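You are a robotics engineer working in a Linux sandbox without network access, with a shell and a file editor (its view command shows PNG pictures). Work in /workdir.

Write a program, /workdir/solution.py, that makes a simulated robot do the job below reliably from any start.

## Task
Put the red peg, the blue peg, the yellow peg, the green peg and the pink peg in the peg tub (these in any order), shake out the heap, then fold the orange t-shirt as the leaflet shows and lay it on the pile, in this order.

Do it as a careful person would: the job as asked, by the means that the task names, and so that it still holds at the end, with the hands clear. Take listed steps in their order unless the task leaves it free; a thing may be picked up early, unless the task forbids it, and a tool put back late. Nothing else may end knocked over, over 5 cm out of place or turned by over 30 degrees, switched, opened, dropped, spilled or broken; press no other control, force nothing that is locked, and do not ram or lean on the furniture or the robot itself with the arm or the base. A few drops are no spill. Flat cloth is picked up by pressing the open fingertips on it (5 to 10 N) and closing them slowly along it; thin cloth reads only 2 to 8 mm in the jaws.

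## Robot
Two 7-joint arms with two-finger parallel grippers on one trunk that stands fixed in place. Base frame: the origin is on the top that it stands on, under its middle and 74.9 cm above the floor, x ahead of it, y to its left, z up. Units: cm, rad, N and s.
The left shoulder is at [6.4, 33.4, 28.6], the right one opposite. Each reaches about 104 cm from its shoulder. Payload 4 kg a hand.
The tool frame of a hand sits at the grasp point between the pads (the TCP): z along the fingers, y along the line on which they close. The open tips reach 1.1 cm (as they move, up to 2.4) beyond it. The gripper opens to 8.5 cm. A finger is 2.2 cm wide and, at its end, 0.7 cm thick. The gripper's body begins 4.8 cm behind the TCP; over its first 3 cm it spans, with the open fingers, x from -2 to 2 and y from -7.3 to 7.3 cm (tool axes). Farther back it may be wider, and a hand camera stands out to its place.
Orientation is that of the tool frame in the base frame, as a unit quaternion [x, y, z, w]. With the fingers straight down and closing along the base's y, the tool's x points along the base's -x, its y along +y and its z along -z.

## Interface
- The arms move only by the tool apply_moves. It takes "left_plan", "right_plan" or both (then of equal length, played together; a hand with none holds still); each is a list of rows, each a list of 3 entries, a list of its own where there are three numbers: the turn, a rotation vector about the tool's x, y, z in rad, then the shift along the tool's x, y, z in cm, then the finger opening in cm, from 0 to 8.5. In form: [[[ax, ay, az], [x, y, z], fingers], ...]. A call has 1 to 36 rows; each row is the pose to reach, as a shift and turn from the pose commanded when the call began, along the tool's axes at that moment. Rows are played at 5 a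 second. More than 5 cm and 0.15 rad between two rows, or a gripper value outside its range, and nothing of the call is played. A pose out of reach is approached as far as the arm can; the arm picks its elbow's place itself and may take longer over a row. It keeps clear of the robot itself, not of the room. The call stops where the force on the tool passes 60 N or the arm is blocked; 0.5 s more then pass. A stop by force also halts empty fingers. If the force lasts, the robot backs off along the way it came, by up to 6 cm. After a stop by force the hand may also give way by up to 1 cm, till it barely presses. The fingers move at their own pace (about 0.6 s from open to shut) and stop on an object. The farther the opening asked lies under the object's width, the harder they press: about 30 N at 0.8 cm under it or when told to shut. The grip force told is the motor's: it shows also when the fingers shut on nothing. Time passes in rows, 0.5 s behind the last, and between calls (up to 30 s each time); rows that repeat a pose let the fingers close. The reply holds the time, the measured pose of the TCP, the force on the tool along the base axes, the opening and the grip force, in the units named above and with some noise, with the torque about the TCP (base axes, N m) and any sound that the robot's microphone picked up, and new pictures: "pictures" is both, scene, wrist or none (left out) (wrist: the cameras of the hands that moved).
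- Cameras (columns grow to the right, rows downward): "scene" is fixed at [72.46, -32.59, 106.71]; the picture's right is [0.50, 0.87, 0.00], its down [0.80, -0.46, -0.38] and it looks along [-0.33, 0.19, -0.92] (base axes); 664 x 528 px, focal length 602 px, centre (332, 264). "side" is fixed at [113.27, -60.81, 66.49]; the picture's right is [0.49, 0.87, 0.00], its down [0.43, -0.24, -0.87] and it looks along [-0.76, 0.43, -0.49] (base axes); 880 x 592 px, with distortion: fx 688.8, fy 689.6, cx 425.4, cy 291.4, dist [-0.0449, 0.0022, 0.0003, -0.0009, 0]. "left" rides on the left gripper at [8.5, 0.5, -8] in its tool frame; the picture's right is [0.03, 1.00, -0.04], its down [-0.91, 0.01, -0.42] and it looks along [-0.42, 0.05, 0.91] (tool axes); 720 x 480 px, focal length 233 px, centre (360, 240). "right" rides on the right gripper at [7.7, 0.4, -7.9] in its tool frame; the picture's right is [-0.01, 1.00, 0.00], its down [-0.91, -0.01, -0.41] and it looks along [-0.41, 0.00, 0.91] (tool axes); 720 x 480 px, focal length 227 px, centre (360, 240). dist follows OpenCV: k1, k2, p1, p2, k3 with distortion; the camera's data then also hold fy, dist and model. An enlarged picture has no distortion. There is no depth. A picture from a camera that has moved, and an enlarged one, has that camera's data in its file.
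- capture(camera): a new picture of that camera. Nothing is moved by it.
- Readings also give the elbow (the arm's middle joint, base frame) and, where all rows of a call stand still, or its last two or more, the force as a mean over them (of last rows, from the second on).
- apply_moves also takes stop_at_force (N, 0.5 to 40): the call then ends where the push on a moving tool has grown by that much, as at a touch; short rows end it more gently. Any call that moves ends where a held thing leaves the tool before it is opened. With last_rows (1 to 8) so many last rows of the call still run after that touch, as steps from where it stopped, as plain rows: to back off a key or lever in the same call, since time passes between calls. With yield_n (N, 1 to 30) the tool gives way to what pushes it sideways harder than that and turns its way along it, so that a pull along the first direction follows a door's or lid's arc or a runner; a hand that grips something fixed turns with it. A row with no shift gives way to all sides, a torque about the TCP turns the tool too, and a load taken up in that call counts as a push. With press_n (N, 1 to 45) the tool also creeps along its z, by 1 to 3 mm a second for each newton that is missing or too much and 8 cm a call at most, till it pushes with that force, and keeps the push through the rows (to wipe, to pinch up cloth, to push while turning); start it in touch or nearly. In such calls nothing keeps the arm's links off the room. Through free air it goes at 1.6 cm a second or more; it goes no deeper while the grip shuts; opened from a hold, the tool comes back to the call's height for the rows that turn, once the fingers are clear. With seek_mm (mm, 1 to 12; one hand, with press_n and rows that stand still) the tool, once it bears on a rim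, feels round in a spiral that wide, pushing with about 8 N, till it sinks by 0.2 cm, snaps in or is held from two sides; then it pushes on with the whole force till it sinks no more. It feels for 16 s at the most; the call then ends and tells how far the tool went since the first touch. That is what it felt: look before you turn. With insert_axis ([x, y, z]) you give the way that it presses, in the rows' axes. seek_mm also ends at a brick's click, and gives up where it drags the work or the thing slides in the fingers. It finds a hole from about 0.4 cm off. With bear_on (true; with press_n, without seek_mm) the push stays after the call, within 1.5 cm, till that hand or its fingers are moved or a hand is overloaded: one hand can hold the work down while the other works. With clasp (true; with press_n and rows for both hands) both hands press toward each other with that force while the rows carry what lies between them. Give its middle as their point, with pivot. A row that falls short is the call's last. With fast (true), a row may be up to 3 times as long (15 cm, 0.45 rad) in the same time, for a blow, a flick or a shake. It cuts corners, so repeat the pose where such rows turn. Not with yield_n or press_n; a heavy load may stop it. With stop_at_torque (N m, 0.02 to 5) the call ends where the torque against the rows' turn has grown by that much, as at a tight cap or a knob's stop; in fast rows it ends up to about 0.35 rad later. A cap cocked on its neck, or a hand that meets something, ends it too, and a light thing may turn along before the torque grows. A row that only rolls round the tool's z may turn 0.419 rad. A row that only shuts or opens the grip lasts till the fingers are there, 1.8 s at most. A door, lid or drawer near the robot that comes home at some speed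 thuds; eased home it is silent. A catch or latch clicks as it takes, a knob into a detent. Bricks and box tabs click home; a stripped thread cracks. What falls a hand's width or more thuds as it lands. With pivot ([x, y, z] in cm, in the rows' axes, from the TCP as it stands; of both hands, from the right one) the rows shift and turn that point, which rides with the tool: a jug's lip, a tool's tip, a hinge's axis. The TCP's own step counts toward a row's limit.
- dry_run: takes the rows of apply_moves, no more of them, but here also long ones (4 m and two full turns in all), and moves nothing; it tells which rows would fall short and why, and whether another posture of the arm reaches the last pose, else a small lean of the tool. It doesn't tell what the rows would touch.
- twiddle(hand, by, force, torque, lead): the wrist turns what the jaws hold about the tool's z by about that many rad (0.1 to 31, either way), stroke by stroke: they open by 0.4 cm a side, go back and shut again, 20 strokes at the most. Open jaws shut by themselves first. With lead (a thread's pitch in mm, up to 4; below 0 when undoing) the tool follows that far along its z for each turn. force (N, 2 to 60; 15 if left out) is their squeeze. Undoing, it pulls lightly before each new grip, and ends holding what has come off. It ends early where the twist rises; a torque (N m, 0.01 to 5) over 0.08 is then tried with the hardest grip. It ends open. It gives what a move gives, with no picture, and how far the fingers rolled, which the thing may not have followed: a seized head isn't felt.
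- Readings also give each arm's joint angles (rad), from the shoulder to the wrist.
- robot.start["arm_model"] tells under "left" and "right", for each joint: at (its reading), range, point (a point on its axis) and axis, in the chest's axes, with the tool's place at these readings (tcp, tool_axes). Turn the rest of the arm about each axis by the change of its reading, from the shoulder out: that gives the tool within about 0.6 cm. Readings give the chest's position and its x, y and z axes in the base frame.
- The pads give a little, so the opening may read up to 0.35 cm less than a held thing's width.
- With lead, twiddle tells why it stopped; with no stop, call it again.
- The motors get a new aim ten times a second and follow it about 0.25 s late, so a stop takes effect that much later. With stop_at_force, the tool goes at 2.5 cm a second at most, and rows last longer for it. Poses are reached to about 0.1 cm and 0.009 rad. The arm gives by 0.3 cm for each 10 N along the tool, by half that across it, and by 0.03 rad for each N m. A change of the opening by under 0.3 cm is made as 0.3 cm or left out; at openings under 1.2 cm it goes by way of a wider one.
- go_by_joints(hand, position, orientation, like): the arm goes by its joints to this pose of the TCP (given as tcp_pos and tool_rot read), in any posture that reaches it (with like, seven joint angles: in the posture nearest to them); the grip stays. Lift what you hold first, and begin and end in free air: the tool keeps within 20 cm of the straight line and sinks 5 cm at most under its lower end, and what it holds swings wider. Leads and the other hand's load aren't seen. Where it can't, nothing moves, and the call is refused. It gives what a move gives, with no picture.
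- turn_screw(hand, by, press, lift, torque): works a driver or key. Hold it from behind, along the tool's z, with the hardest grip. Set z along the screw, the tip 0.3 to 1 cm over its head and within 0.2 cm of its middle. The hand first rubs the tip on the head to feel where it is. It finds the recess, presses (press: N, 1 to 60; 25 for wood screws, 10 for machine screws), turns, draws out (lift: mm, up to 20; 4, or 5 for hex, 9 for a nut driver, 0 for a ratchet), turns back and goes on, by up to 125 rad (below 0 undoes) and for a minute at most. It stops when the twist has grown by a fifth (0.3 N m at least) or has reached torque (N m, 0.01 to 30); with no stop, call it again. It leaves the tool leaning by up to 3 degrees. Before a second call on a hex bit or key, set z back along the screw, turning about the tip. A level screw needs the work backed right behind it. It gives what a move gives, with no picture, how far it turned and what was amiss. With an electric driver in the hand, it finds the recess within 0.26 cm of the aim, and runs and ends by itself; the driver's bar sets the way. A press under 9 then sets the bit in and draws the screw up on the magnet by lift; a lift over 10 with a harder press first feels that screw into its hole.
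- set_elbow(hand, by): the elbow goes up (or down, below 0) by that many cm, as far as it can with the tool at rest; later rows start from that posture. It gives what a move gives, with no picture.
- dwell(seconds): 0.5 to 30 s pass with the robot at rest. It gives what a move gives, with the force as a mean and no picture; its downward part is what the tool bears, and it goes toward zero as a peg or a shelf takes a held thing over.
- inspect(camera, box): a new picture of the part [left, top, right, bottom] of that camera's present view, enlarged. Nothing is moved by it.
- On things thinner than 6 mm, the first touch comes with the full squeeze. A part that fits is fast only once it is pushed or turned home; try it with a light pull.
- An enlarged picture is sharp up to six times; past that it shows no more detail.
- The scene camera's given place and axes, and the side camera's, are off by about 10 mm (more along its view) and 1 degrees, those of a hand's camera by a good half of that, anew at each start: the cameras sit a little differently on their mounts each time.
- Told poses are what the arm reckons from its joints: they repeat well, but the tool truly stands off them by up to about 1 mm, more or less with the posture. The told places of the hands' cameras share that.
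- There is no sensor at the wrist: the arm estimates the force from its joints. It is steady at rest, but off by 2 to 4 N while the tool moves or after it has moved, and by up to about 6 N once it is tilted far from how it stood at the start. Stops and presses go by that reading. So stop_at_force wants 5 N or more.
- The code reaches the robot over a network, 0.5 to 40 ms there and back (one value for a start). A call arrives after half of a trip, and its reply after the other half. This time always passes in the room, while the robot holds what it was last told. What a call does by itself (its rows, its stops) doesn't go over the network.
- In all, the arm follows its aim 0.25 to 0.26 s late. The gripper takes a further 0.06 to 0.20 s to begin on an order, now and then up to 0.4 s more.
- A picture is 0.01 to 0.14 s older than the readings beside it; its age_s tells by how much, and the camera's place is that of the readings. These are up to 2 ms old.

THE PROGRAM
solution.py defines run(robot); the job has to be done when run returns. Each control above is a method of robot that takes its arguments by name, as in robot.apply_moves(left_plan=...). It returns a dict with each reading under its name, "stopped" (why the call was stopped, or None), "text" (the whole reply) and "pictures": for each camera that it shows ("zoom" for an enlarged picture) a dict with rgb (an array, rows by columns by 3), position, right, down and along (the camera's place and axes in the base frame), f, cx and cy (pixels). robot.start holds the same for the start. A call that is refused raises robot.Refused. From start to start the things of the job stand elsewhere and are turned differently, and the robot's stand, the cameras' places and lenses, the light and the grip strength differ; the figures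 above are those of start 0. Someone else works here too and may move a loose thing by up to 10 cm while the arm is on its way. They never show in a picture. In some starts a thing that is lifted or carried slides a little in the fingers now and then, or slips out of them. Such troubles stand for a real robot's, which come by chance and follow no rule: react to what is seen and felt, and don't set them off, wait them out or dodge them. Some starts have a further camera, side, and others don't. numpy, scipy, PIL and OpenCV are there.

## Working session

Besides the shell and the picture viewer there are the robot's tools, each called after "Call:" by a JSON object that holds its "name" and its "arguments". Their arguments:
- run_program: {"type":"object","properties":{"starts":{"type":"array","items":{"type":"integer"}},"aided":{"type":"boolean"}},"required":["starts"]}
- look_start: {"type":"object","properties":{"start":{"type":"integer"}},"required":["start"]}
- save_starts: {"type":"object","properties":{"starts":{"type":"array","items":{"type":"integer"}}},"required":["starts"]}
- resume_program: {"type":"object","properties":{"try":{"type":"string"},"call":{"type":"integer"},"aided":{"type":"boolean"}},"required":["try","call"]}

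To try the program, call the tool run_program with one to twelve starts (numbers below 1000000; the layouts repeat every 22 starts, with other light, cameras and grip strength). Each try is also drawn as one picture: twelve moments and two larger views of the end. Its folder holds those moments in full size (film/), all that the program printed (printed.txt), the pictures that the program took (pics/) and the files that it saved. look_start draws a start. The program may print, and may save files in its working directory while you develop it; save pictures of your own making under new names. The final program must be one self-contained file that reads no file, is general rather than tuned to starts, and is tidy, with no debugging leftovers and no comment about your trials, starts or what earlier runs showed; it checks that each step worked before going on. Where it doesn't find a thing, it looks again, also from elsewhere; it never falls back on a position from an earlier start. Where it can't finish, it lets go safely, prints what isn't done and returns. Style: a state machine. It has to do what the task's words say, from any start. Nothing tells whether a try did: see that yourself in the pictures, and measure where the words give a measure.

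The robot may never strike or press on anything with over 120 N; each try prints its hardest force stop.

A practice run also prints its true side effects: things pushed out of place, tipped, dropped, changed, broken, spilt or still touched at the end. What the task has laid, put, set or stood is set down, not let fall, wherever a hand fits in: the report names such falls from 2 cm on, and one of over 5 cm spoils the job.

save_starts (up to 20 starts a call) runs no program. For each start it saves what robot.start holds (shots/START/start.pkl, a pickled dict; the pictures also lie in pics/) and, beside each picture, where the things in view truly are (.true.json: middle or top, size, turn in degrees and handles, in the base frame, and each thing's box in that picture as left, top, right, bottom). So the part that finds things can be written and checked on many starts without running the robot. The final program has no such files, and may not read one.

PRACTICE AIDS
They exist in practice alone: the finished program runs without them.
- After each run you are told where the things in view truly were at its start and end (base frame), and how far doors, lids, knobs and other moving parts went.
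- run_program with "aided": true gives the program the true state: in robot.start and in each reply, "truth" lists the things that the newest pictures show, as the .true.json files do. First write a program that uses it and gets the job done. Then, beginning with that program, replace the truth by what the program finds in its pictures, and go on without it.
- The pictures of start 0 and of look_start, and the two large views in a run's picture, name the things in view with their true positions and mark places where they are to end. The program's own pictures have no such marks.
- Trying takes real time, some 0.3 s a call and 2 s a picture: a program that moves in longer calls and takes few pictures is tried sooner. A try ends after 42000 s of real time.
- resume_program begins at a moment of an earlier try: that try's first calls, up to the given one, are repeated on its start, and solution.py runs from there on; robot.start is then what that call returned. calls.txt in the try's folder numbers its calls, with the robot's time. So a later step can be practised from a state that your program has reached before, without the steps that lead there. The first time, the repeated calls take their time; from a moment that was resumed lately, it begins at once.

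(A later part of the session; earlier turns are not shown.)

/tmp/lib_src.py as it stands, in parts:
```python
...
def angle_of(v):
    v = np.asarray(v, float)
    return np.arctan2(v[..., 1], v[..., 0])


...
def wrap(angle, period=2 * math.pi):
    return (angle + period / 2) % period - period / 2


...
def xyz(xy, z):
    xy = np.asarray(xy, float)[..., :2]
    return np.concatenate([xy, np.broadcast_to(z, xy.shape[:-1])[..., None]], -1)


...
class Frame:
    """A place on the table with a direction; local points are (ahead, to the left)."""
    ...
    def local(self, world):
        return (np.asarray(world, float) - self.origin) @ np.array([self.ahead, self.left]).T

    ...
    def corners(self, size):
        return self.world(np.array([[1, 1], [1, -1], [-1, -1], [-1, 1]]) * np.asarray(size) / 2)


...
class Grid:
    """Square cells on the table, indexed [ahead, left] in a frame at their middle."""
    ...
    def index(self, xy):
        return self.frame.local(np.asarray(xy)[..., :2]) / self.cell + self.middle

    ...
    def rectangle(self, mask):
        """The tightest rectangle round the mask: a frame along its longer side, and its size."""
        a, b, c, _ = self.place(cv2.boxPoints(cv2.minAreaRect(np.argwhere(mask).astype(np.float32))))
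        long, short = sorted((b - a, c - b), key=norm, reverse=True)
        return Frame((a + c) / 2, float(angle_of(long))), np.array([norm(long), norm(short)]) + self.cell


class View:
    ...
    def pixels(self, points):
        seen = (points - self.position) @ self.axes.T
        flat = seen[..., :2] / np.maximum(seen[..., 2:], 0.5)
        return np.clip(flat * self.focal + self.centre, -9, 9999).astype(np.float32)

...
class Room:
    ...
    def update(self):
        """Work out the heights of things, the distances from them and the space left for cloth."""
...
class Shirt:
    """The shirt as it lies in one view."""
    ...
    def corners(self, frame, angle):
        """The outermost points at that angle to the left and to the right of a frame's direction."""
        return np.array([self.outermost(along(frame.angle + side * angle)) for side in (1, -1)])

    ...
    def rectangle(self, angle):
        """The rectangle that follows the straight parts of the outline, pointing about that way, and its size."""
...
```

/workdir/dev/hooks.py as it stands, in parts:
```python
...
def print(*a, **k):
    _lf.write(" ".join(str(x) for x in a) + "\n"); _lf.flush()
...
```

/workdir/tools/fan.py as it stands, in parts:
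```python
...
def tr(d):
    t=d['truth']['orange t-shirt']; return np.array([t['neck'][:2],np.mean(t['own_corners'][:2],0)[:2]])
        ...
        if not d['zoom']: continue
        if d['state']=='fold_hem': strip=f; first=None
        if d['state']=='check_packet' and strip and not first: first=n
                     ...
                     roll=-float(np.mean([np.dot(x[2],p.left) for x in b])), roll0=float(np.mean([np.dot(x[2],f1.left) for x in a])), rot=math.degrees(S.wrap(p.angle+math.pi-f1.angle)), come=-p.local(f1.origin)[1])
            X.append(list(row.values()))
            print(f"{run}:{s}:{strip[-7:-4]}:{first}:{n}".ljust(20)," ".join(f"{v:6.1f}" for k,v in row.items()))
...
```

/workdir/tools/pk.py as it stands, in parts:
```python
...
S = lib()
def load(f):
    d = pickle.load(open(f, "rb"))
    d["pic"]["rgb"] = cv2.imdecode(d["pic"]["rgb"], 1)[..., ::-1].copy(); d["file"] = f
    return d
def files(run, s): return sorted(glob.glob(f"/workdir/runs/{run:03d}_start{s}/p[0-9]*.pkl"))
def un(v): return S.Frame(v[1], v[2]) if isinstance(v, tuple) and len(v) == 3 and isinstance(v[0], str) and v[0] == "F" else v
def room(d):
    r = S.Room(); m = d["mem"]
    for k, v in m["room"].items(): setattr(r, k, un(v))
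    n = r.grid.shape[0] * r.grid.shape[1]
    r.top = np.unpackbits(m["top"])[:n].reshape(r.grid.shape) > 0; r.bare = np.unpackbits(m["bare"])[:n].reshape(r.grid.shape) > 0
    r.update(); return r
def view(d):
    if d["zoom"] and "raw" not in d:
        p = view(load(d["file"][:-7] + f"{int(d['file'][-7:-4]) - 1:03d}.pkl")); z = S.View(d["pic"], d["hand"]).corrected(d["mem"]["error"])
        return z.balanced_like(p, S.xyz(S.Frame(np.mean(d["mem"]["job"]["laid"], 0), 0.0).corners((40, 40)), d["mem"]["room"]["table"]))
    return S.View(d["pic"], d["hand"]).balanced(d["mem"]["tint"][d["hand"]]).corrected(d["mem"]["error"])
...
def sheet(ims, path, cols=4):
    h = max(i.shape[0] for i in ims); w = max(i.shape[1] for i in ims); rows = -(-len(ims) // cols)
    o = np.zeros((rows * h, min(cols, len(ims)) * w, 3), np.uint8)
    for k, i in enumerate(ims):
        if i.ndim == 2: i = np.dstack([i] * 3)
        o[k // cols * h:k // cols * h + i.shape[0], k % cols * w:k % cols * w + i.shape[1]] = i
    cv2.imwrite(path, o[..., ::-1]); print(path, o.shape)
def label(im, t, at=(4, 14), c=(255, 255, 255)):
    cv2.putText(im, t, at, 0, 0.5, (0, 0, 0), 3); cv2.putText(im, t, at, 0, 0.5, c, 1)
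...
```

View /workdir/view/a.png

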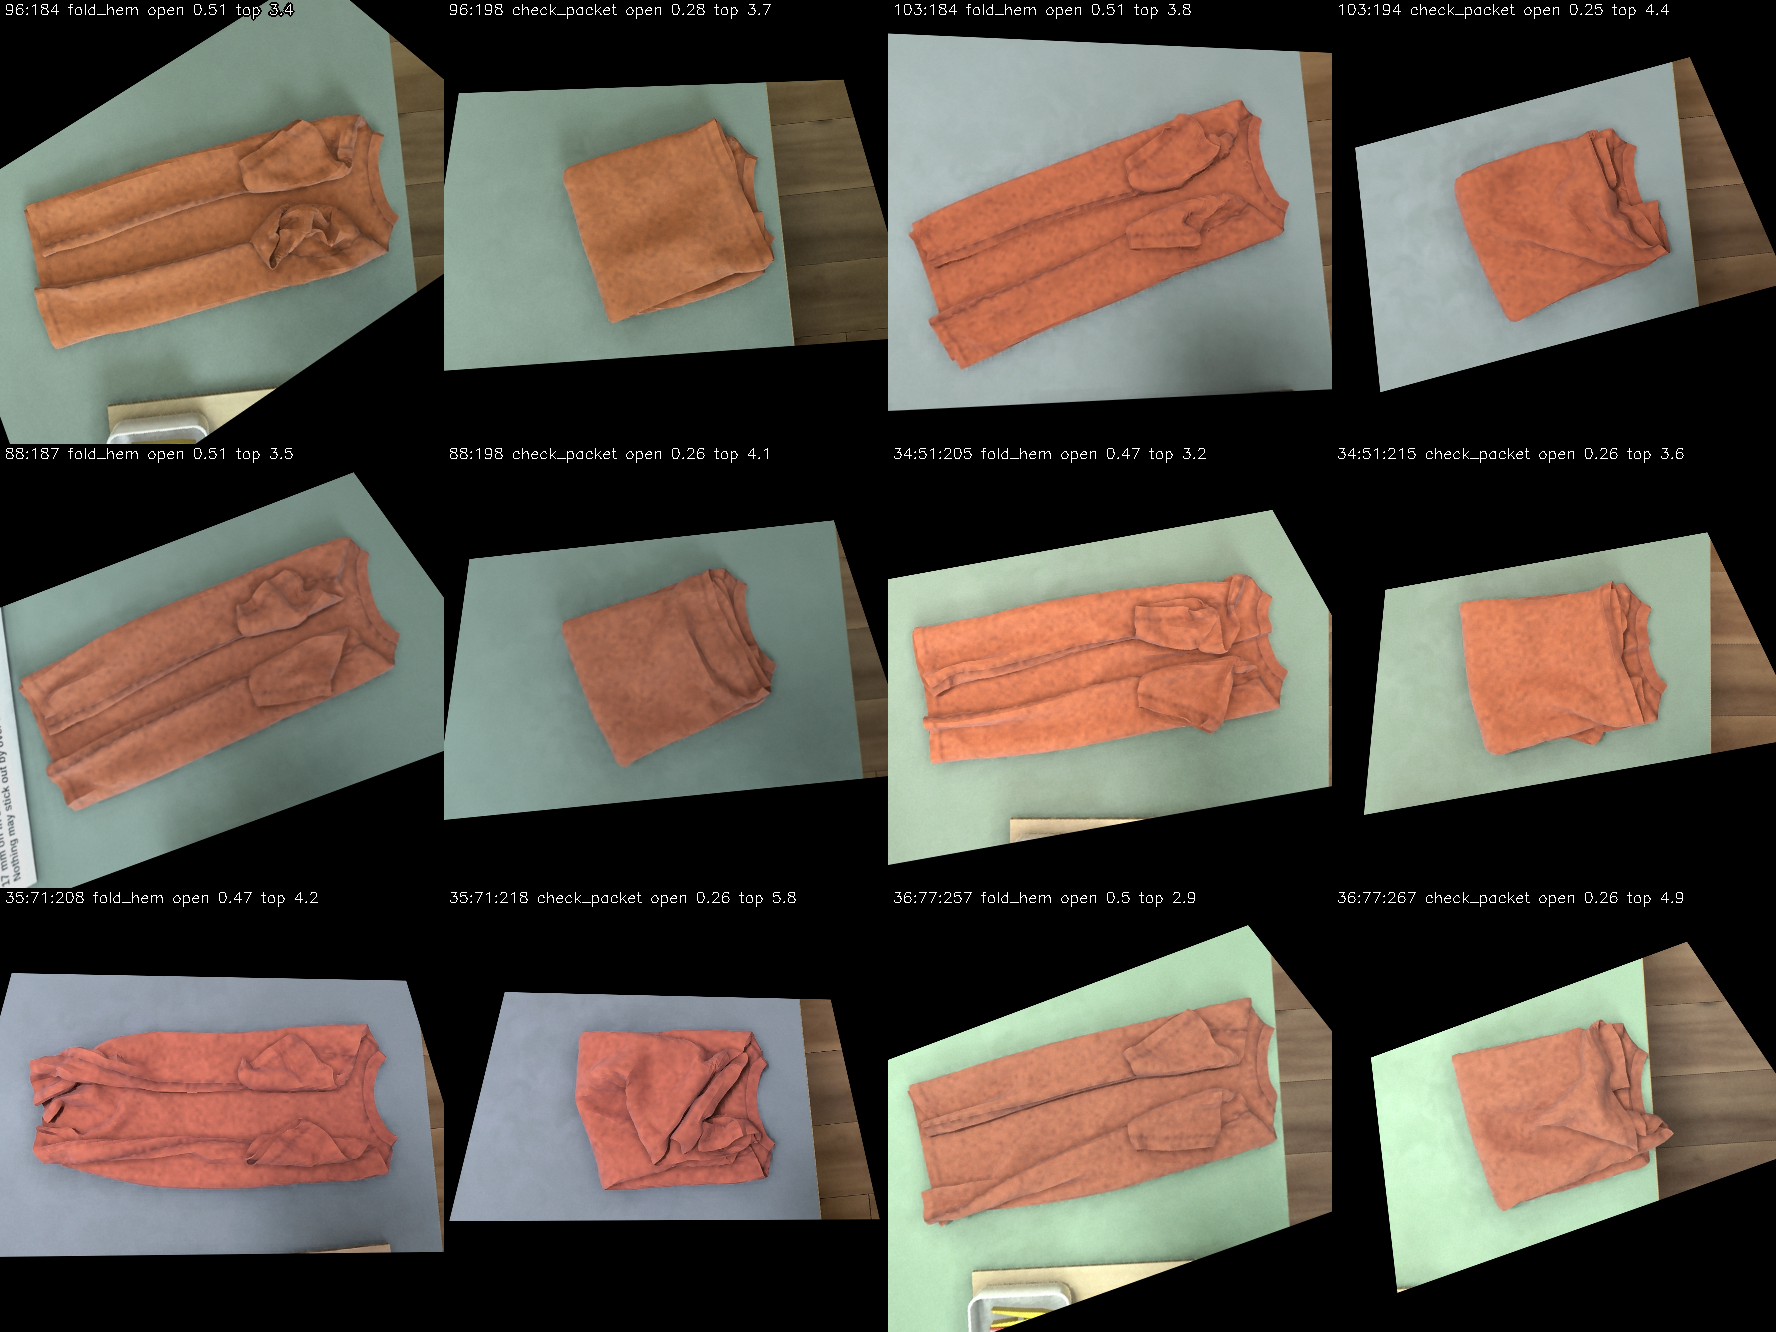

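```bash
cd /workdir && cat dev/src/35_layout.py dev/src/60_spread.py; sed -n 1,30p dev/src/22_eyes.py
```

```text
FOLDED, CARRY = (22.3, 18.0), 6.8
ANOTHER_LAY, CRAMPED = 3.0, 12.0


class Layout:
    """Where the shirt is best folded, and where the pile should stand while the shirt is laid on it.

    A side of 1 means that the left hand works on the left of the frame in question.
    """

    def __init__(self, room, pile):
        self.room, self.pile = room, pile
        self.stands = self.pile_stands(30)
        places = Places.roomy(room, OUTLINE)
        cost = self.folding(places) + places.crowding(room, OUTLINE)
        self.benches = {side: places.best(cost + places.two_hands(HEM, side) + places.two_hands((42, 14), side, 44))
                        for side in (1, -1)}
        self.cost, bench = min(self.benches.values(), key=lambda bench: bench[0])
        self.middle = bench.world((20, 0))

    def pile_stands(self, count, avoid=()):
        """Good places to slide the pile to without meeting certain points, with their cost and the hands' side there."""
        stands, sliding = self.pile.stands(avoid)
        laying = {side: sum(stands.two_hands((v, CARRY), side, z) for v, z in ((14, 30), (-9, 6))) for side in (1, -1)}
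        return [(cost, stand, side) for side in laying for cost, stand in stands.few(sliding + 2 * laying[side], count)]

    def in_the_way(self, stand, points):
        """How far the pile would run into these points (the last axis but one) on its way to a stand."""
        pile = self.room.pile
        frames = (stand, Frame((stand.origin + pile.origin) / 2, (stand.angle + pile.angle) / 2))
        depth = np.max([(np.add(PILE_BOARD, 5) / 2 - np.abs(f.local(points))).min(-1).max(-1) for f in frames], 0)
        return over(depth) * (not stand.near(pile))

    def folding(self, places, outline=OUTLINE):
        """The cost of folding the shirt in these frames and of taking it to the pile from there."""
        cost = places.crowding(self.room, outline)
        for point, mirror in itertools.product((HEM, SHOULDER_TIP), (1, MIRROR)):
            cost += 0.5 * places.one_hand(point * mirror, (point[0], 0))
        cost += sum(0.3 * over(5.0, self.room.grid.at(self.room.clear, places.at((45, left)))) ** 2 for left in (CARRY, -CARRY))
        cost += 2 * np.min([places.two_hands((1, 6), s) + places.two_hands((36, 6), s) for s in (1, -1)], 0)
        packet = np.stack([places.at(p)[:, :2] for p in itertools.product((18, 30, 42), (-10, 0, 10))], 1)
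        lifting = {side: 2 * places.two_hands((20, CARRY), -side) for side in (1, -1)}
        return cost + np.min([more + lifting[side] + 2 * self.in_the_way(stand, packet)
                              + 1.5 * np.abs(wrap(stand.angle + math.pi - places.angle)) for more, stand, side in self.stands], 0)

    def moving_on(self, places):
        """The cost of taking the shirt by its hem from these frames to a better one, and of folding it there."""
        return ANOTHER_LAY + np.min([places.two_hands(HEM, side) + cost for side, (cost, _) in self.benches.items()], 0)

    def spreading(self, places):
        return np.minimum(self.folding(places), self.moving_on(places))

    # ---- shaking out and spreading

    def study_pile(self):
        """See just where the pile stands and which way its collars point."""
        room = self.room
        self.fallback = self.study_pile
        if not self.again("study pile", 3):
            return self.survey
        doubts = self.visits["study pile"] - 1
        self.views.append(self.look(room.pile.corners((34, 30)), 32.0 + 8 * doubts, doubts > 0))
        self.eyes.calibrate(self.views)
        aimed, found = room.pile, find_pile(self.views[-1], room, room.pile)
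        room.pile = found or aimed
        room.update()
        return self.make_room if found and norm(found.origin - aimed.origin) < 7 else self.study_pile

    def make_room(self):
        """Slide the peg board aside if the shirt can't well be folded where it stands."""
        room, board = self.room, self.board
        self.fallback = self.make_room
        if board.home:
            self.see_board()
        self.layout = Layout(room, self.pile)
        if self.layout.cost > CRAMPED and self.again("make room", 2):
            least, best = self.layout.cost - 5, None
            with room.as_if(**board.things(None)):
                wanted = [bench.world(RIM[::4]) for _, bench in Layout(room, self.pile).benches.values()]
            stands, sliding = board.stands([room.heap + 9 * along(a) for a in range(6)])
            sliding += 5 * np.abs(stands.angle - room.board.angle) + 0.2 * over(8.0, stands.gap(PEG_BOARD, wanted)) ** 2
            for _, stand in stands.few(sliding, 3):
                with room.as_if(**board.things(stand)):
                    cost = Layout(room, self.pile).cost + board.plan(stand)[0]
                if cost < least:
                    least, best = cost, stand
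            if best:
                board.slide(best)
                return self.make_room
        self.laid = Frame(room.heap, 0.0).corners((34, 34))
        self.fallback = self.shake_out
        return self.shake_out

    def see_board(self):
        self.room.tub = find_tub(self.see_tray(self.board, find_board), self.room) or self.room.tub
        self.room.update()

    def see_shirt(self, height=0.5):
        """Look at where the shirt was left, and from elsewhere if it is not all in view."""
        room, points = self.room, self.laid
        for attempt in range(4):
            view = self.look(points, 46.0, attempt > 1)
            shirt = Shirt(view, room, Grid(Frame(points.mean(0), 0.0), (110, 110), 0.5), height)
            if not shirt.found:
                points = Frame(self.layout.middle + 20 * along(2.1 * attempt), 0.0).corners((50, 50))
                continue
            frame, size = shirt.grid.rectangle(shirt.mask)
            rim = shirt.grid.depth(shirt.mask)
            self.laid = points = cv2.convexHull((shirt.outline + 3 * unit(shirt.outline - shirt.centre)).astype(np.float32))[::2, 0]
            around = shirt.tones[(rim < -0.9) & (rim > -2), 2]
            if 4 * np.isnan(around).mean() + np.mean(around < -1.3) < 0.03 or attempt > 1:
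                for picture in (self.eyes.enlarge(view, xyz(frame.corners(size + 4), room.table)), view):
                    self.shirt = Shirt(picture, room, Grid(Frame(frame.origin, 0.0), (72, 72), 0.125), height)
                    if self.shirt.found and self.shirt.area > 0.92 * shirt.area:
                        return self.shirt
        raise Trouble("the t-shirt is not to be seen")

    def trail(self, spot, shakes):
        """Lift the shirt by one spot, shake it and draw it out on the table; returns where the spot ends."""
        arms, cloth, table = self.arms, self.cloth, self.room.table
        spot, outline = cloth.level_spot(spot), np.array([(-2, 4), (48, 8), (48, -8), (-2, -4)])
        places = Places.roomy(self.room, outline)
        cost = places.crowding(self.room, outline)
        cost += np.minimum(pair_strain(places.at((0, 0)), places.at((46, 0))), pair_strain(places.at((46, 0)), places.at((0, 0))))
        cost += 0.05 * norm(places.at((23, 0))[:, :2] - self.layout.middle)
        (_, lane), hand = min(((places.best(cost + arms.cost({h: [cloth.over_spot(spot, 0.0)]}) + strain(h, places.at((0, 0)))
                                            + strain(h, places.at((40, 0), 52))), h) for h in HANDS), key=lambda c: c[0][0])
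        top = xyz(lane.world((28, 0)), table + 57)
        lift = [Way(xyz(spot.at, table + 16)), Way((xyz(self.shirt.centre, table + 30) + top) / 2), Way(top)]
        lay = [Way(xyz(lane.world((ahead, 0)), table + height)) for ahead, height in LAY_BY_ONE_END]
        lay[-1].at[2] += self.room.surface(lane.origin) - table
        cloth.pinch({hand: spot}, {hand: lift}, 16.0)
        arms.go({hand: lift}, {hand: lay}, pace=BRISK)
        if shakes:
            cloth.shake([hand], -0.4 * along(azimuth(hand, top)), 10.0, shakes)
        arms.go({hand: lay})
        cloth.check_held([hand])
        self.laid = lane.world([(-4, 8), (52, 12), (52, -12), (-4, -8)])
        cloth.let_go([hand], 5.5)
        return lane.origin

    def shake_out(self):
        """Hanging from any spot, the shirt's lowest point is an end of it; from that end, the opposite one."""
        if not self.again("shake out", 9):
            return self.give_up
        shirt, self.widest, self.visits["lay_by_hem"] = self.see_shirt(), 0.0, 0
        frame, follows = shirt.match()
        angles = frame.angle + np.radians((-135, 135) if follows[RIM_HEM].sum() > 15 else range(0, 360, 30))
        rim = [shirt.spot(shirt.outermost(along(a)), 2.0) for a in angles]
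        held = self.trail(min(rim, key=lambda spot: min(strain(h, xyz(spot.at, 0.0)) for h in HANDS)
                              + 0.5 * over(10.0, self.room.grid.at(self.room.clear, spot.at))
                              - 0.1 * norm(spot.at - shirt.centre)), 3)
        shirt = self.see_shirt()
        held = self.trail(shirt.spot(shirt.farthest(held)), 1)
        shirt = self.see_shirt()
        tail = shirt.farthest(held)
        self.relay([self.cloth.level_spot(shirt.spot(end)) for end in (tail, shirt.farthest(tail))], DIAGONAL + 1,
                   LAY_BY_DIAGONAL, np.array([(-2, 25), (26, 10), (26, -10), (-2, -25)]),
                   lambda places: 0.5 * places.one_hand((20, 0)))
        return self.judge

    def judge(self):
        """See how the shirt lies, and what brings it nearer to lying flat and face down where it can be folded."""
        self.fallback = self.judge
        shirt = self.see_shirt()
        frame, follows = shirt.match()
        self.frame, here = frame, Places(frame.origin, frame.angle)
        hem, top = follows[RIM_HEM].sum(), follows[RIM[:, 0] > 24].sum()
        hem_off = norm(frame.local(shirt.corners(frame, deg(135))) - [HEM, HEM * MIRROR]).max()
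        collar_off = norm(shirt.collar(frame) - [NECK, NECK * MIRROR]).max()
        body, yoke = shirt.covers(frame, (2, 31), (-13, 14)), shirt.covers(frame, (31, 38), (-13, 14))
        slack = 0.25 * over(self.visits.get("lay", 0), 4)
        sleeves_lie = shirt.sleeves(frame) > 2.0 - slack
        hem_lies, top_lies = hem_off < 2.7 + slack and hem > 15, collar_off < 2.4 + slack and yoke > 0.96
        self.measures = dict(hem=hem, top=top, hem_off=hem_off, collar_off=collar_off, body=body, yoke=yoke, area=shirt.area, sun=shirt.grid.area(shirt.sun), fold=self.layout.folding(here)[0], move=self.layout.moving_on(here)[0])  # DEV
        if hem_lies and top_lies and sleeves_lie and body > 0.97 and shirt.area > 1235 and not shirt.face_up:
            if self.layout.folding(here, BODY)[0] < self.layout.moving_on(here)[0] + 8 or not self.again("move the shirt", 2):
                return self.fold_sides
        if not self.again("lay", 20):
            return self.give_up
        if hem_lies and top < 10 and self.visits["lay_by_hem"]:
            return self.shake_out
        if shirt.area > self.widest + 60:
            self.widest, self.visits["lay_by_hem"], self.visits["lay_by_shoulders"] = shirt.area, 0, 0
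        for possible, state in ((hem_lies, self.lay_by_hem), (top > 25 - 10 * hem_lies and yoke > 0.85, self.lay_by_shoulders),
                                (hem > 8 and follows.sum() > 24, self.lay_by_hem)):
            if possible and self.again(state.__name__, 1 if hem_lies and top_lies and not sleeves_lie else 2):
                self.visits["lay_by_hem" if state == self.lay_by_shoulders else "lay_by_shoulders"] = 0
                return state
        return self.shake_out

    def corner_spot(self, corner, edge, body):
        """A pinch at a corner, from which an edge runs one way and the body another."""
        return self.cloth.level_spot(Spot(corner + 1.6 * edge + 1.1 * body, body, 3.6), corner + 9 * (edge + body))

    def lay_by_hem(self):
        shirt, frame = self.shirt, self.frame
        spots = [self.corner_spot(corner, -side * frame.left, frame.ahead)
                 if norm(frame.local(corner) - HEM * (1, side)) < 3 else self.cloth.level_spot(shirt.spot(corner))
                 for side, corner in zip((1, -1), shirt.corners(frame, deg(135)))]
        self.relay(spots, 31.0, LAY_BY_HEM, OUTLINE, self.layout.spreading, shirt.face_up)
        return self.judge

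    def lay_by_shoulders(self):
        shirt, frame = self.shirt, self.frame
        spots = [self.corner_spot(shirt.nearest(frame.world(SHOULDER_TIP * (1, side))), -side * frame.left, -frame.ahead)
                 for side in (1, -1)]
        self.relay(spots, 31.0, LAY_BY_SHOULDERS, OUTLINE, self.layout.spreading, shirt.face_up)
        return self.judge

    def relay(self, spots, widest, path, outline, wish, flip=None):
        """Lift the shirt by two spots, draw them taut, shake it and lay it down again.

        It is laid where its outline has room and `wish` costs least, turned over or not if `flip` tells.
        """
        arms, cloth, table, centre = self.arms, self.cloth, self.room.table, self.shirt.centre
        places = Places.roomy(self.room, outline)
        cost = places.crowding(self.room, outline) + wish(places)
        (first, highest), (last, _) = path[0], path[-1]
        half, choices = widest / 2 - 2, []
        low = list(itertools.product(np.linspace(last, 0.75 * last + 0.25 * first, 5), (half + 1, -half - 1)))
        free = np.minimum(self.room.clear, self.room.inland + 1)
        cost += 0.4 * np.max([over(3.5, self.room.grid.at(free, places.at(point))) for point in low], 0) ** 2
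        for pair in (spots, spots[::-1]):
            grasp = dict(zip(HANDS, pair))
            picking = arms.cost({hand: [cloth.over_spot(spot, 0.0)] for hand, spot in grasp.items()})
            picking += pair_strain(xyz(pair[0].at, 0.0), xyz(pair[1].at, 0.0))
            lying = np.sign((first - last) * across(centre - pair[1].at) @ (pair[0].at - pair[1].at))
            for side in (1, -1) if flip is None else (-lying if flip else lying,):
                laying = sum(places.two_hands((ahead, half), side, height) for ahead, height in (path[0], path[-1]))
                for least, frame in places.few(cost + laying, 4):
                    ends = {hand: [Way(xyz(frame.world((ahead, SIDE[hand] * side * half)), table + height))
                                   for ahead, height in (path[0], path[-1])] for hand in HANDS}
                    choices.append((least + picking + arms.cost(ends), frame, side, grasp))
        _, frame, side, grasp = min(choices, key=lambda choice: choice[0])
        left, right = grasp["left"].bite, grasp["right"].bite
        middle, angle, span = (left + right) / 2, float(angle_of(left - right)), float(norm(left - right))
        final = frame.angle + side * math.pi / 2
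        top = xyz(frame.world((0.6 * first + 0.4 * last, 0)), table + highest + 5)
        lift = cloth.abreast((xyz(middle, table), angle, span), (xyz(0.6 * middle + 0.4 * centre, table + 15), angle, span),
                             (xyz((centre + top[:2]) / 2, table + highest - 6), angle, span), (top, final, span))
        cloth.pinch(grasp, lift)
        self.laid = frame.world(outline)
        arms.go(lift, pace=(7.0, 0.2))
        cloth.check_held(HANDS)
        span = cloth.stretch(widest)
        cloth.shake(HANDS, -0.7 * np.sign(frame.ahead[0] + 1e-6) * frame.ahead, 4.5, 2)
        floor, forward = self.room.surface(frame.world(low[:2])).max(), np.sign(last - first) * frame.ahead
        floors = [max(floor, self.room.highest(frame.world(low), 2.5))] * (len(path) - 1) + [floor]
        lay = cloth.abreast(cloth.line(), *[(xyz(frame.world((ahead, 0)), max(table + height, floor + 0.8)), final, span)
                                            for (ahead, height), floor in zip(path, floors)])
        for path in lay.values():
            path.append(Way(path[-1].at + xyz(cloth.free_stroke(path[-1].at, forward, 5.0 * bool(flip)), 0.0)))
        cloth.lay(lay, 4.0)

class Eyes:
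    """The hand cameras, with what their own pictures tell of how they sit on their brackets."""

    def __init__(self, arms):
        self.arms = arms
        self.tint = dict.fromkeys(HANDS, np.zeros(3))
        self.glare = dict.fromkeys(HANDS, 0.0)
        self.error = np.zeros((2, 6))
        self.last_used = None

    def take(self, hand):
        self.last_used = hand
        picture = self.arms.call("capture", camera=hand)["pictures"][hand]
        return View(picture, hand).balanced(self.tint[hand]).corrected(self.error)

    def enlarge(self, view, points):
        """A sharper picture of the part of a view that shows the four points."""
        pixels, size = view.pixels(points), view.rgb.shape[1::-1]
        low, high = np.clip(pixels.min(0) - 8, 0, size), np.clip(pixels.max(0) + 8, 0, size)
        reply = self.arms.call("inspect", camera=view.hand, box=[int(v) for v in (*low, *high)])
        return View(reply["pictures"]["zoom"], view.hand).corrected(self.error).balanced_like(view, points)

    def balance(self, views):
        """Find the table's colour for each camera: the greenest of those that cover much of the space before the robot."""
        space, edges = xyz(np.stack(np.mgrid[0:100, -45:50], -1), 0.0), np.arange(-0.6, 0.3, 0.01)
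        for hand in HANDS:
            own = [view for view in views if view.hand == hand]
            tones = np.concatenate([view.sample(space).reshape(-1, 3) + view.tint for view in own])
            tones = tones[(tones[:, 2] > 4.1) & (tones[:, 2] < math.log(256))]
            counts = ndimage.gaussian_filter(np.histogram2d(tones[:, 0], tones[:, 1], [edges, edges])[0], 1.5)
```

```bash
cd /workdir && for s in 96 103 88; do grep -A3 '== fold_hem\|== fold_sides' runs/037_start$s/log.txt | cut -c1-70 | grep '==\|inspect'; done; sed -n 178,186p runs/037_start96/calls.txt | cut -c1-150
```

```text
== fold_sides t=256.9 c145
== fold_hem t=289.1 c162
== fold_hem t=308.7 c171
   c174 [2174s] t=311.1 inspect # open 0.51 top 4.0 own [[49.0, 11.0],
== fold_hem t=322.0 c181
   c184 [2350s] t=324.4 inspect # open 0.51 top 3.5 own [[49.0, 11.0],
== fold_sides t=295.4 c163
== fold_hem t=329.4 c181
   c184 [2195s] t=332.7 inspect # open 0.51 top 3.4 own [[47.0, 6.0], 
== fold_sides t=846.9 c420
== fold_hem t=875.9 c437
   c440 [4978s] t=878.5 inspect # open 0.49 top 3.3 own [[54.0, 8.0], 
== fold_sides t=298.4 c167
== fold_hem t=331.8 c184
   c187 [2667s] t=335.3 inspect # open 0.51 top 2.7 own [[45.0, 11.0],
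178 319.0 s apply_moves
179 320.1 s apply_moves
180 321.0 s apply_moves
181 322.0 s apply_moves
182 324.4 s apply_moves
183 324.4 s capture
184 324.5 s inspect
185 330.3 s apply_moves
186 331.3 s dwell
```

```bash
cd /workdir && cat > tools/strips.py <<'E'
"""strips.py RUNS: first strip of each start, upright"""
import sys,math,re; sys.path.insert(0,'/workdir/tools')
from pk import *
ims=[]; ST=os.environ.get('ST','fold_hem'); H={'fold_hem':0.5,'check_packet':0.8,'check_pile':6.3}[ST]; LEN=48 if ST=='fold_hem' else 30
for run in map(int,sys.argv[1:]):
  for s in sorted(int(d.split('start')[1]) for d in glob.glob(f'/workdir/runs/{run:03d}_start*')):
    last=None
    for f in files(run,s):
        d=pickle.load(open(f,'rb'))
        if not d['zoom']: continue
        if d['state']==ST and last!=ST:
            d=load(f); v=view(d); r=room(d); sh=S.Shirt(v,r,S.Grid(S.Frame(np.mean(d['mem']['job']['laid'],0),0.0),(64,64),0.125),H)
            fr,size=sh.rectangle(un(d['mem']['job']['frame']).angle)
            if ST=='check_pile': fr=r.pile
            g=S.Grid(S.Frame(fr.origin,fr.angle+math.pi),(LEN,25),0.125)
            im=cv2.remap(v.rgb,v.pixels(S.xyz(g.xy,r.table+H)),None,cv2.INTER_LINEAR); label(im,f"{run}:{s}:{f[-7:-4]} a{math.degrees(S.wrap(fr.angle)):.0f}"); ims.append(im)
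        last=d['state']
sheet(ims,'/workdir/view/a.png',9)
E
python3 tools/strips.py 36 37
```

```text
/workdir/view/a.png (1152, 1800, 3)
```

View /workdir/view/a.png

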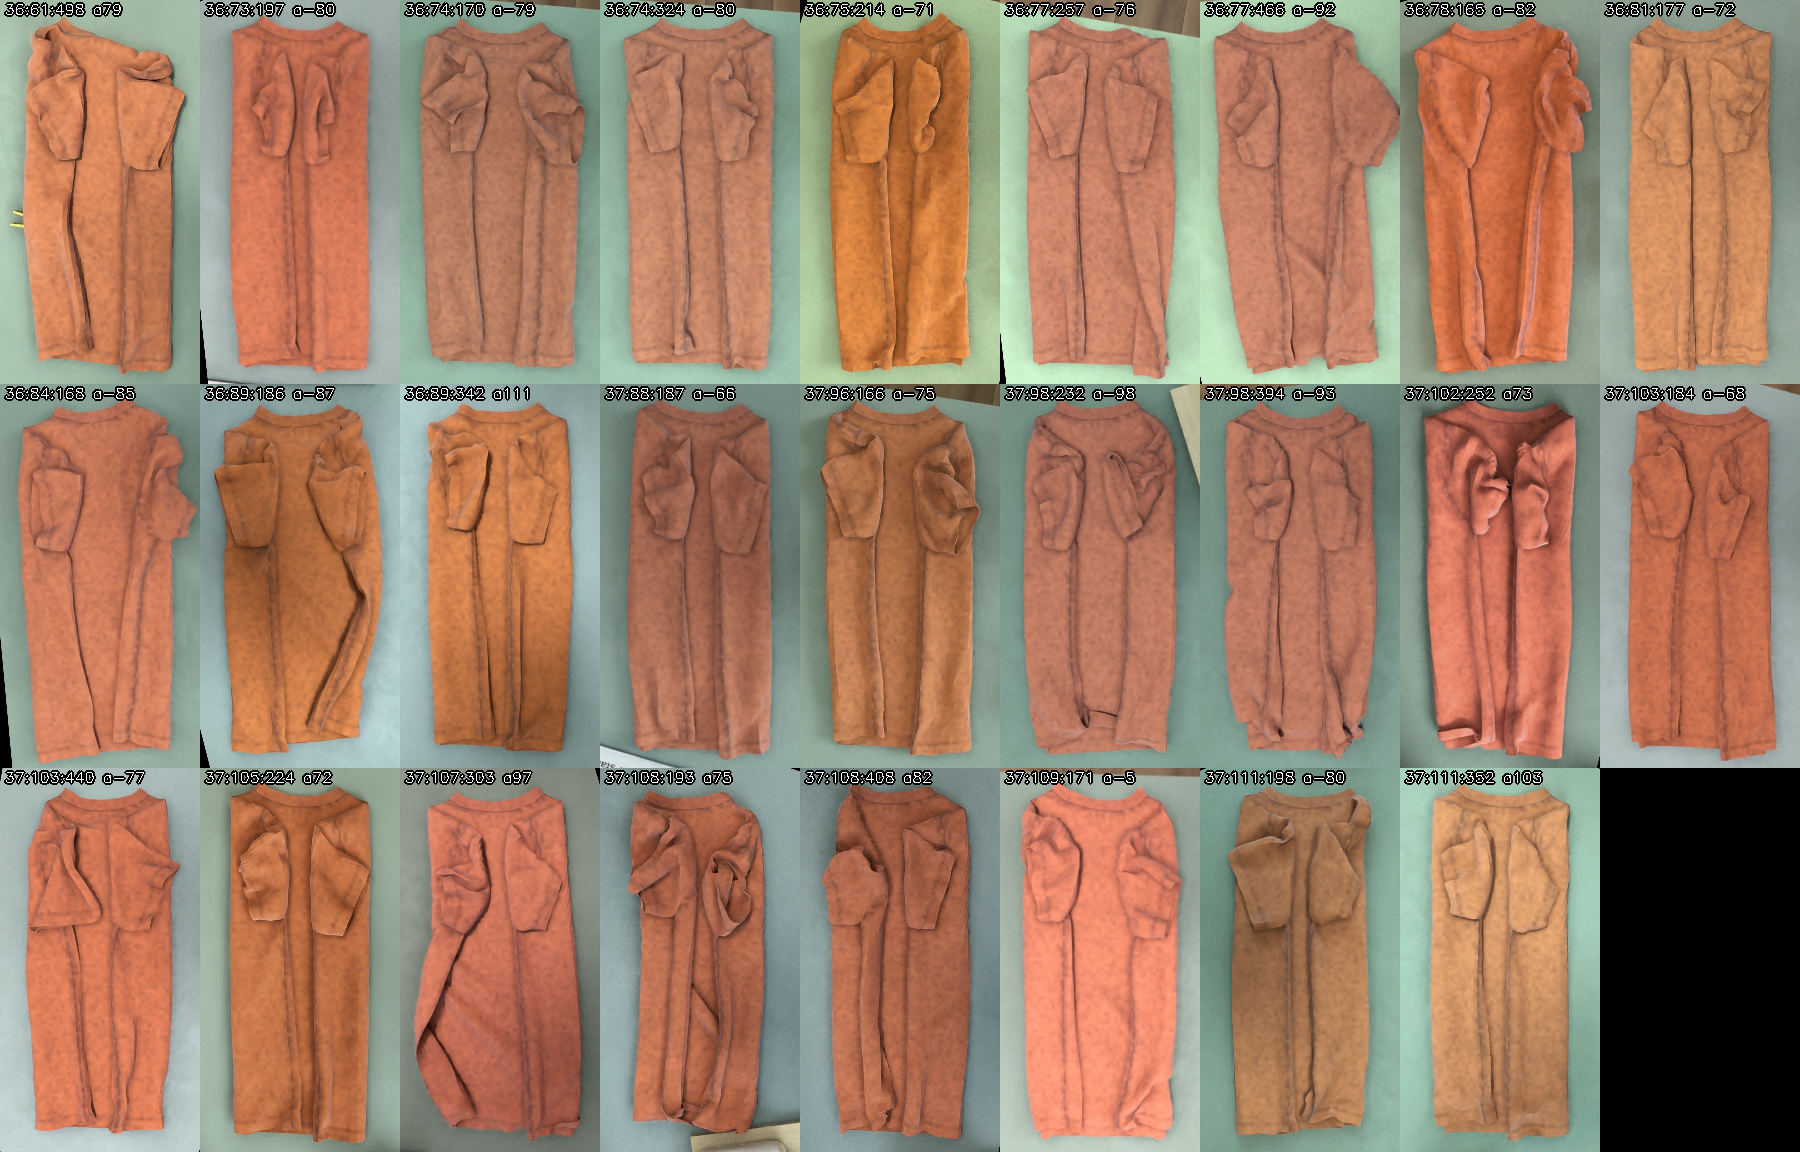

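```bash
cd /workdir && python3 - <<'E'
import re
s=open('tools/fan.py').read()
s=s.replace("        if d['state']=='fold_hem': strip=f; first=None","        if d['state']=='judge': flat=f\n        if d['state']=='fold_hem': strip=f; first=None")
s=s.replace("            X.append(","""            dj=pickle.load(open(flat,'rb')); oc=lambda d: f0.local(np.array(d['truth']['orange t-shirt']['own_corners'])[:2,:2]); c0,c1,c2=oc(dj),oc(d0),oc(d1); o=np.argsort(-c0[:,1]); c0,c1,c2=c0[o],c1[o],c2[o]; nj=f0.local(tr(dj))
            for k in ('rot','come','rect','dhem'): row.pop(k)
            row.update(shear0=c0[1,0]-c0[0,0], axis=math.degrees(S.angle_of(nj[0]-nj[1])), dvL=c1[0,0]-c0[0,0], dvR=c1[1,0]-c0[1,0], shear=c1[1,0]-c1[0,0], shear2=c2[1,0]-c2[0,0])
            X.append(""")
open('tools/fan.py','w').write(s)
E
python3 tools/fan.py 34 35 36 37 | tail -24
cat > /tmp/r.py <<'E'
import pickle,numpy as np,itertools
K,X=pickle.load(open('/tmp/fan.pkl','rb')); D=dict(zip(K,X.T)); D['droll']=D['roll']-D['roll0']; D['r2']=np.maximum(D['roll']-15,0)
for y in ('fan','neck','hem'):
    for xs in (('bite','hmov','roll','droll','shear','n0'),('bite','hmov','r2','droll','shear','shear2','n0')):
        A=np.c_[np.ones(len(X)),np.array([D[k] for k in xs]).T]; c,*_=np.linalg.lstsq(A,D[y],rcond=None); r=D[y]-A@c; s=r.std(ddof=A.shape[1]); se=s*np.sqrt(np.diag(np.linalg.inv(A.T@A)))
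        print(y,f"sd {D[y].std():.2f}->{s:.2f}"," ".join(f"{k} {v:.3f}({v/e:.1f})" for k,v,e in zip(('1',)+xs,c,se)))
E
python3 /tmp/r.py
```

```text
36:84:178:189:222      -1.5   -0.5   -1.1    1.1    0.3    5.8    1.9    0.4   -0.9   -1.0   20.4   21.7    0.2   -1.6    0.0    1.2    1.4   -0.4
36:89:186:197:225       0.2    1.0    1.1    0.9    4.5   10.2    3.4    0.3    1.5    0.2    3.1   -6.3    2.4    1.3    0.2    0.2    2.4   -3.8
37:88:187:198:224       3.6   -2.1    1.7   -2.0   -0.9   -5.2   -1.1    0.1   -0.2   -0.2   34.8   31.3   -1.9   -1.3   -0.5   -0.6   -2.1    1.5
37:96:184:198:224       4.4   -3.2    0.9   -2.2    2.2   -7.5    2.9    0.0    1.0    0.3   37.5   31.7   -2.6    0.7    0.2    0.4   -2.3    2.3
37:98:242:252:281       0.9   -4.3   -2.5   -1.1    9.2    0.6   11.8    0.5   -1.0   -0.9   18.8   21.4   -2.9    2.0   -0.2   -0.3   -3.0    7.3
37:98:394:405:433       3.1   -3.5   -0.1   -1.6    3.5   -1.3    4.1   -0.1    0.6   -0.3   23.7   24.9    0.2    2.2    0.3   -0.8   -0.9    2.1
37:102:272:284:315     -1.0   -0.6   -0.4   -0.4    0.8   -7.3    0.6    0.6   -0.4   -1.2   12.4   12.4   -2.0   -1.7   -0.5    0.2   -1.4    1.5
37:103:184:194:295      3.8   -3.5    0.7   -2.8    1.0   -8.7    0.4    0.2   -0.1   -0.3   25.9   30.7   -2.0   -1.1    0.2   -0.0   -2.2    3.9
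37:105:224:235:255      2.0   -0.6    0.9   -1.8   -1.3   -6.2   -1.4    0.0    0.3    0.5   12.6   13.0   -1.5   -0.3   -0.3   -0.2   -1.3    0.5
37:107:313:324:352      0.9   -1.7   -0.3   -0.6    1.3   -9.5    2.2   -0.0    0.0   -0.5   15.5   15.5   -1.3   -1.2    3.3    0.1   -4.5    3.7
37:108:408:419:447      0.6    1.0    0.1   -0.8   -1.1   -4.3   -1.4   -0.0   -0.1    1.4   15.6   15.7   -1.2    0.2   -0.2    0.4   -0.5    1.7
37:109:171:183:211     -0.1   -0.4   -0.3   -1.4   -2.0   -0.6   -1.3    0.1   -0.7   -0.3   -0.6    0.1    0.4    0.5    0.2   -0.6   -0.4   -2.3
37:111:198:209:236     -0.8   -0.3    0.1    0.7    1.2    5.6    1.7    0.4    1.0   -1.2    3.0   -3.3    0.4   -2.0   -0.6    0.5    1.4   -1.5
37:111:352:362:392      2.1   -1.8    0.6   -1.1    2.2   -3.9    3.8    0.2    1.5   -0.3   15.7   15.5   -2.2    0.6   -0.7   -0.5   -2.0    4.0
44
                        fan   neck    hem  dneck crease   hem0   bite   nmov   hmov     n0   roll  roll0 shear0   axis    dvL    dvR  shear shear2
mean                   0.86  -0.81   0.28  -0.59   1.03  -1.56   1.24   0.15   0.21  -0.23  16.32  14.31  -0.67   0.04   0.04  -0.13  -0.83   0.84
sd                     1.93   1.72   1.35   1.26   3.19   5.80   3.28   0.22   0.87   0.68   9.57  11.47   1.37   1.64   0.69   0.55   1.48   2.32
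fan                    1.00  -0.63   0.48  -0.64   0.24  -0.18   0.17  -0.53   0.44   0.28   0.44   0.38  -0.14   0.14   0.11  -0.20  -0.25   0.38
neck                  -0.63   1.00   0.29   0.73  -0.50   0.15  -0.54   0.03  -0.31   0.16  -0.24  -0.45   0.40   0.12  -0.02   0.04   0.40  -0.68
hem                    0.48   0.29   1.00   0.13  -0.27  -0.14  -0.41  -0.48   0.26   0.10   0.10  -0.21   0.23   0.05   0.13  -0.17   0.09  -0.23
dneck                 -0.64   0.73   0.13   1.00   0.06   0.42   0.02   0.18  -0.15  -0.20  -0.28  -0.48   0.45  -0.09   0.05   0.14   0.45  -0.36
crease                 0.24  -0.50  -0.27   0.06   1.00   0.45   0.93   0.14   0.29  -0.06   0.03   0.08   0.12   0.02   0.03  -0.04   0.08   0.45
hem0                  -0.18   0.15  -0.14   0.42   0.45   1.00   0.34   0.09  -0.02   0.13  -0.13  -0.22   0.67   0.19  -0.22   0.18   0.80  -0.43
fan sd 1.93->1.56 1 -0.616(-1.1) bite 0.034(0.4) hmov 0.952(3.3) roll 0.067(2.4) droll 0.009(0.2) shear -0.297(-1.7) n0 0.513(1.3)
fan sd 1.93->1.50 1 0.020(0.0) bite -0.041(-0.4) hmov 0.850(2.9) r2 0.122(2.8) droll 0.013(0.3) shear -0.059(-0.2) shear2 0.241(1.1) n0 0.551(1.5)
neck sd 1.72->1.16 1 0.356(0.8) bite -0.184(-3.2) hmov -0.539(-2.5) roll -0.046(-2.2) droll 0.108(3.1) shear 0.222(1.7) n0 0.511(1.8)
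neck sd 1.72->1.06 1 -0.038(-0.1) bite -0.108(-1.5) hmov -0.443(-2.2) r2 -0.099(-3.2) droll 0.104(3.2) shear -0.021(-0.1) shear2 -0.233(-1.5) n0 0.529(2.0)
hem sd 1.35->1.03 1 -0.260(-0.7) bite -0.150(-2.9) hmov 0.413(2.2) roll 0.021(1.2) droll 0.117(3.8) shear -0.075(-0.6) n0 0.024(0.1)
hem sd 1.35->1.05 1 -0.018(-0.1) bite -0.149(-2.1) hmov 0.407(2.0) r2 0.023(0.8) droll 0.117(3.7) shear -0.080(-0.4) shear2 0.008(0.1) n0 0.079(0.3)
```

```bash
cd /workdir && python3 - <<'E'
s=open('tools/strips.py').read()
s=s.replace("; ims.append(im)","""; ims.append(im)
            if ST=='check_pile': cv2.polylines(im,[np.int32([np.round(g.index(c)[::-1]) for c in fr.corners(S.PILE)])],True,(0,0,255),1)""")
open('tools/strips.py','w').write(s)
E
ST=check_pile python3 tools/strips.py 34 35 36 37
```

```text
/workdir/view/a.png (1440, 1800, 3)
```

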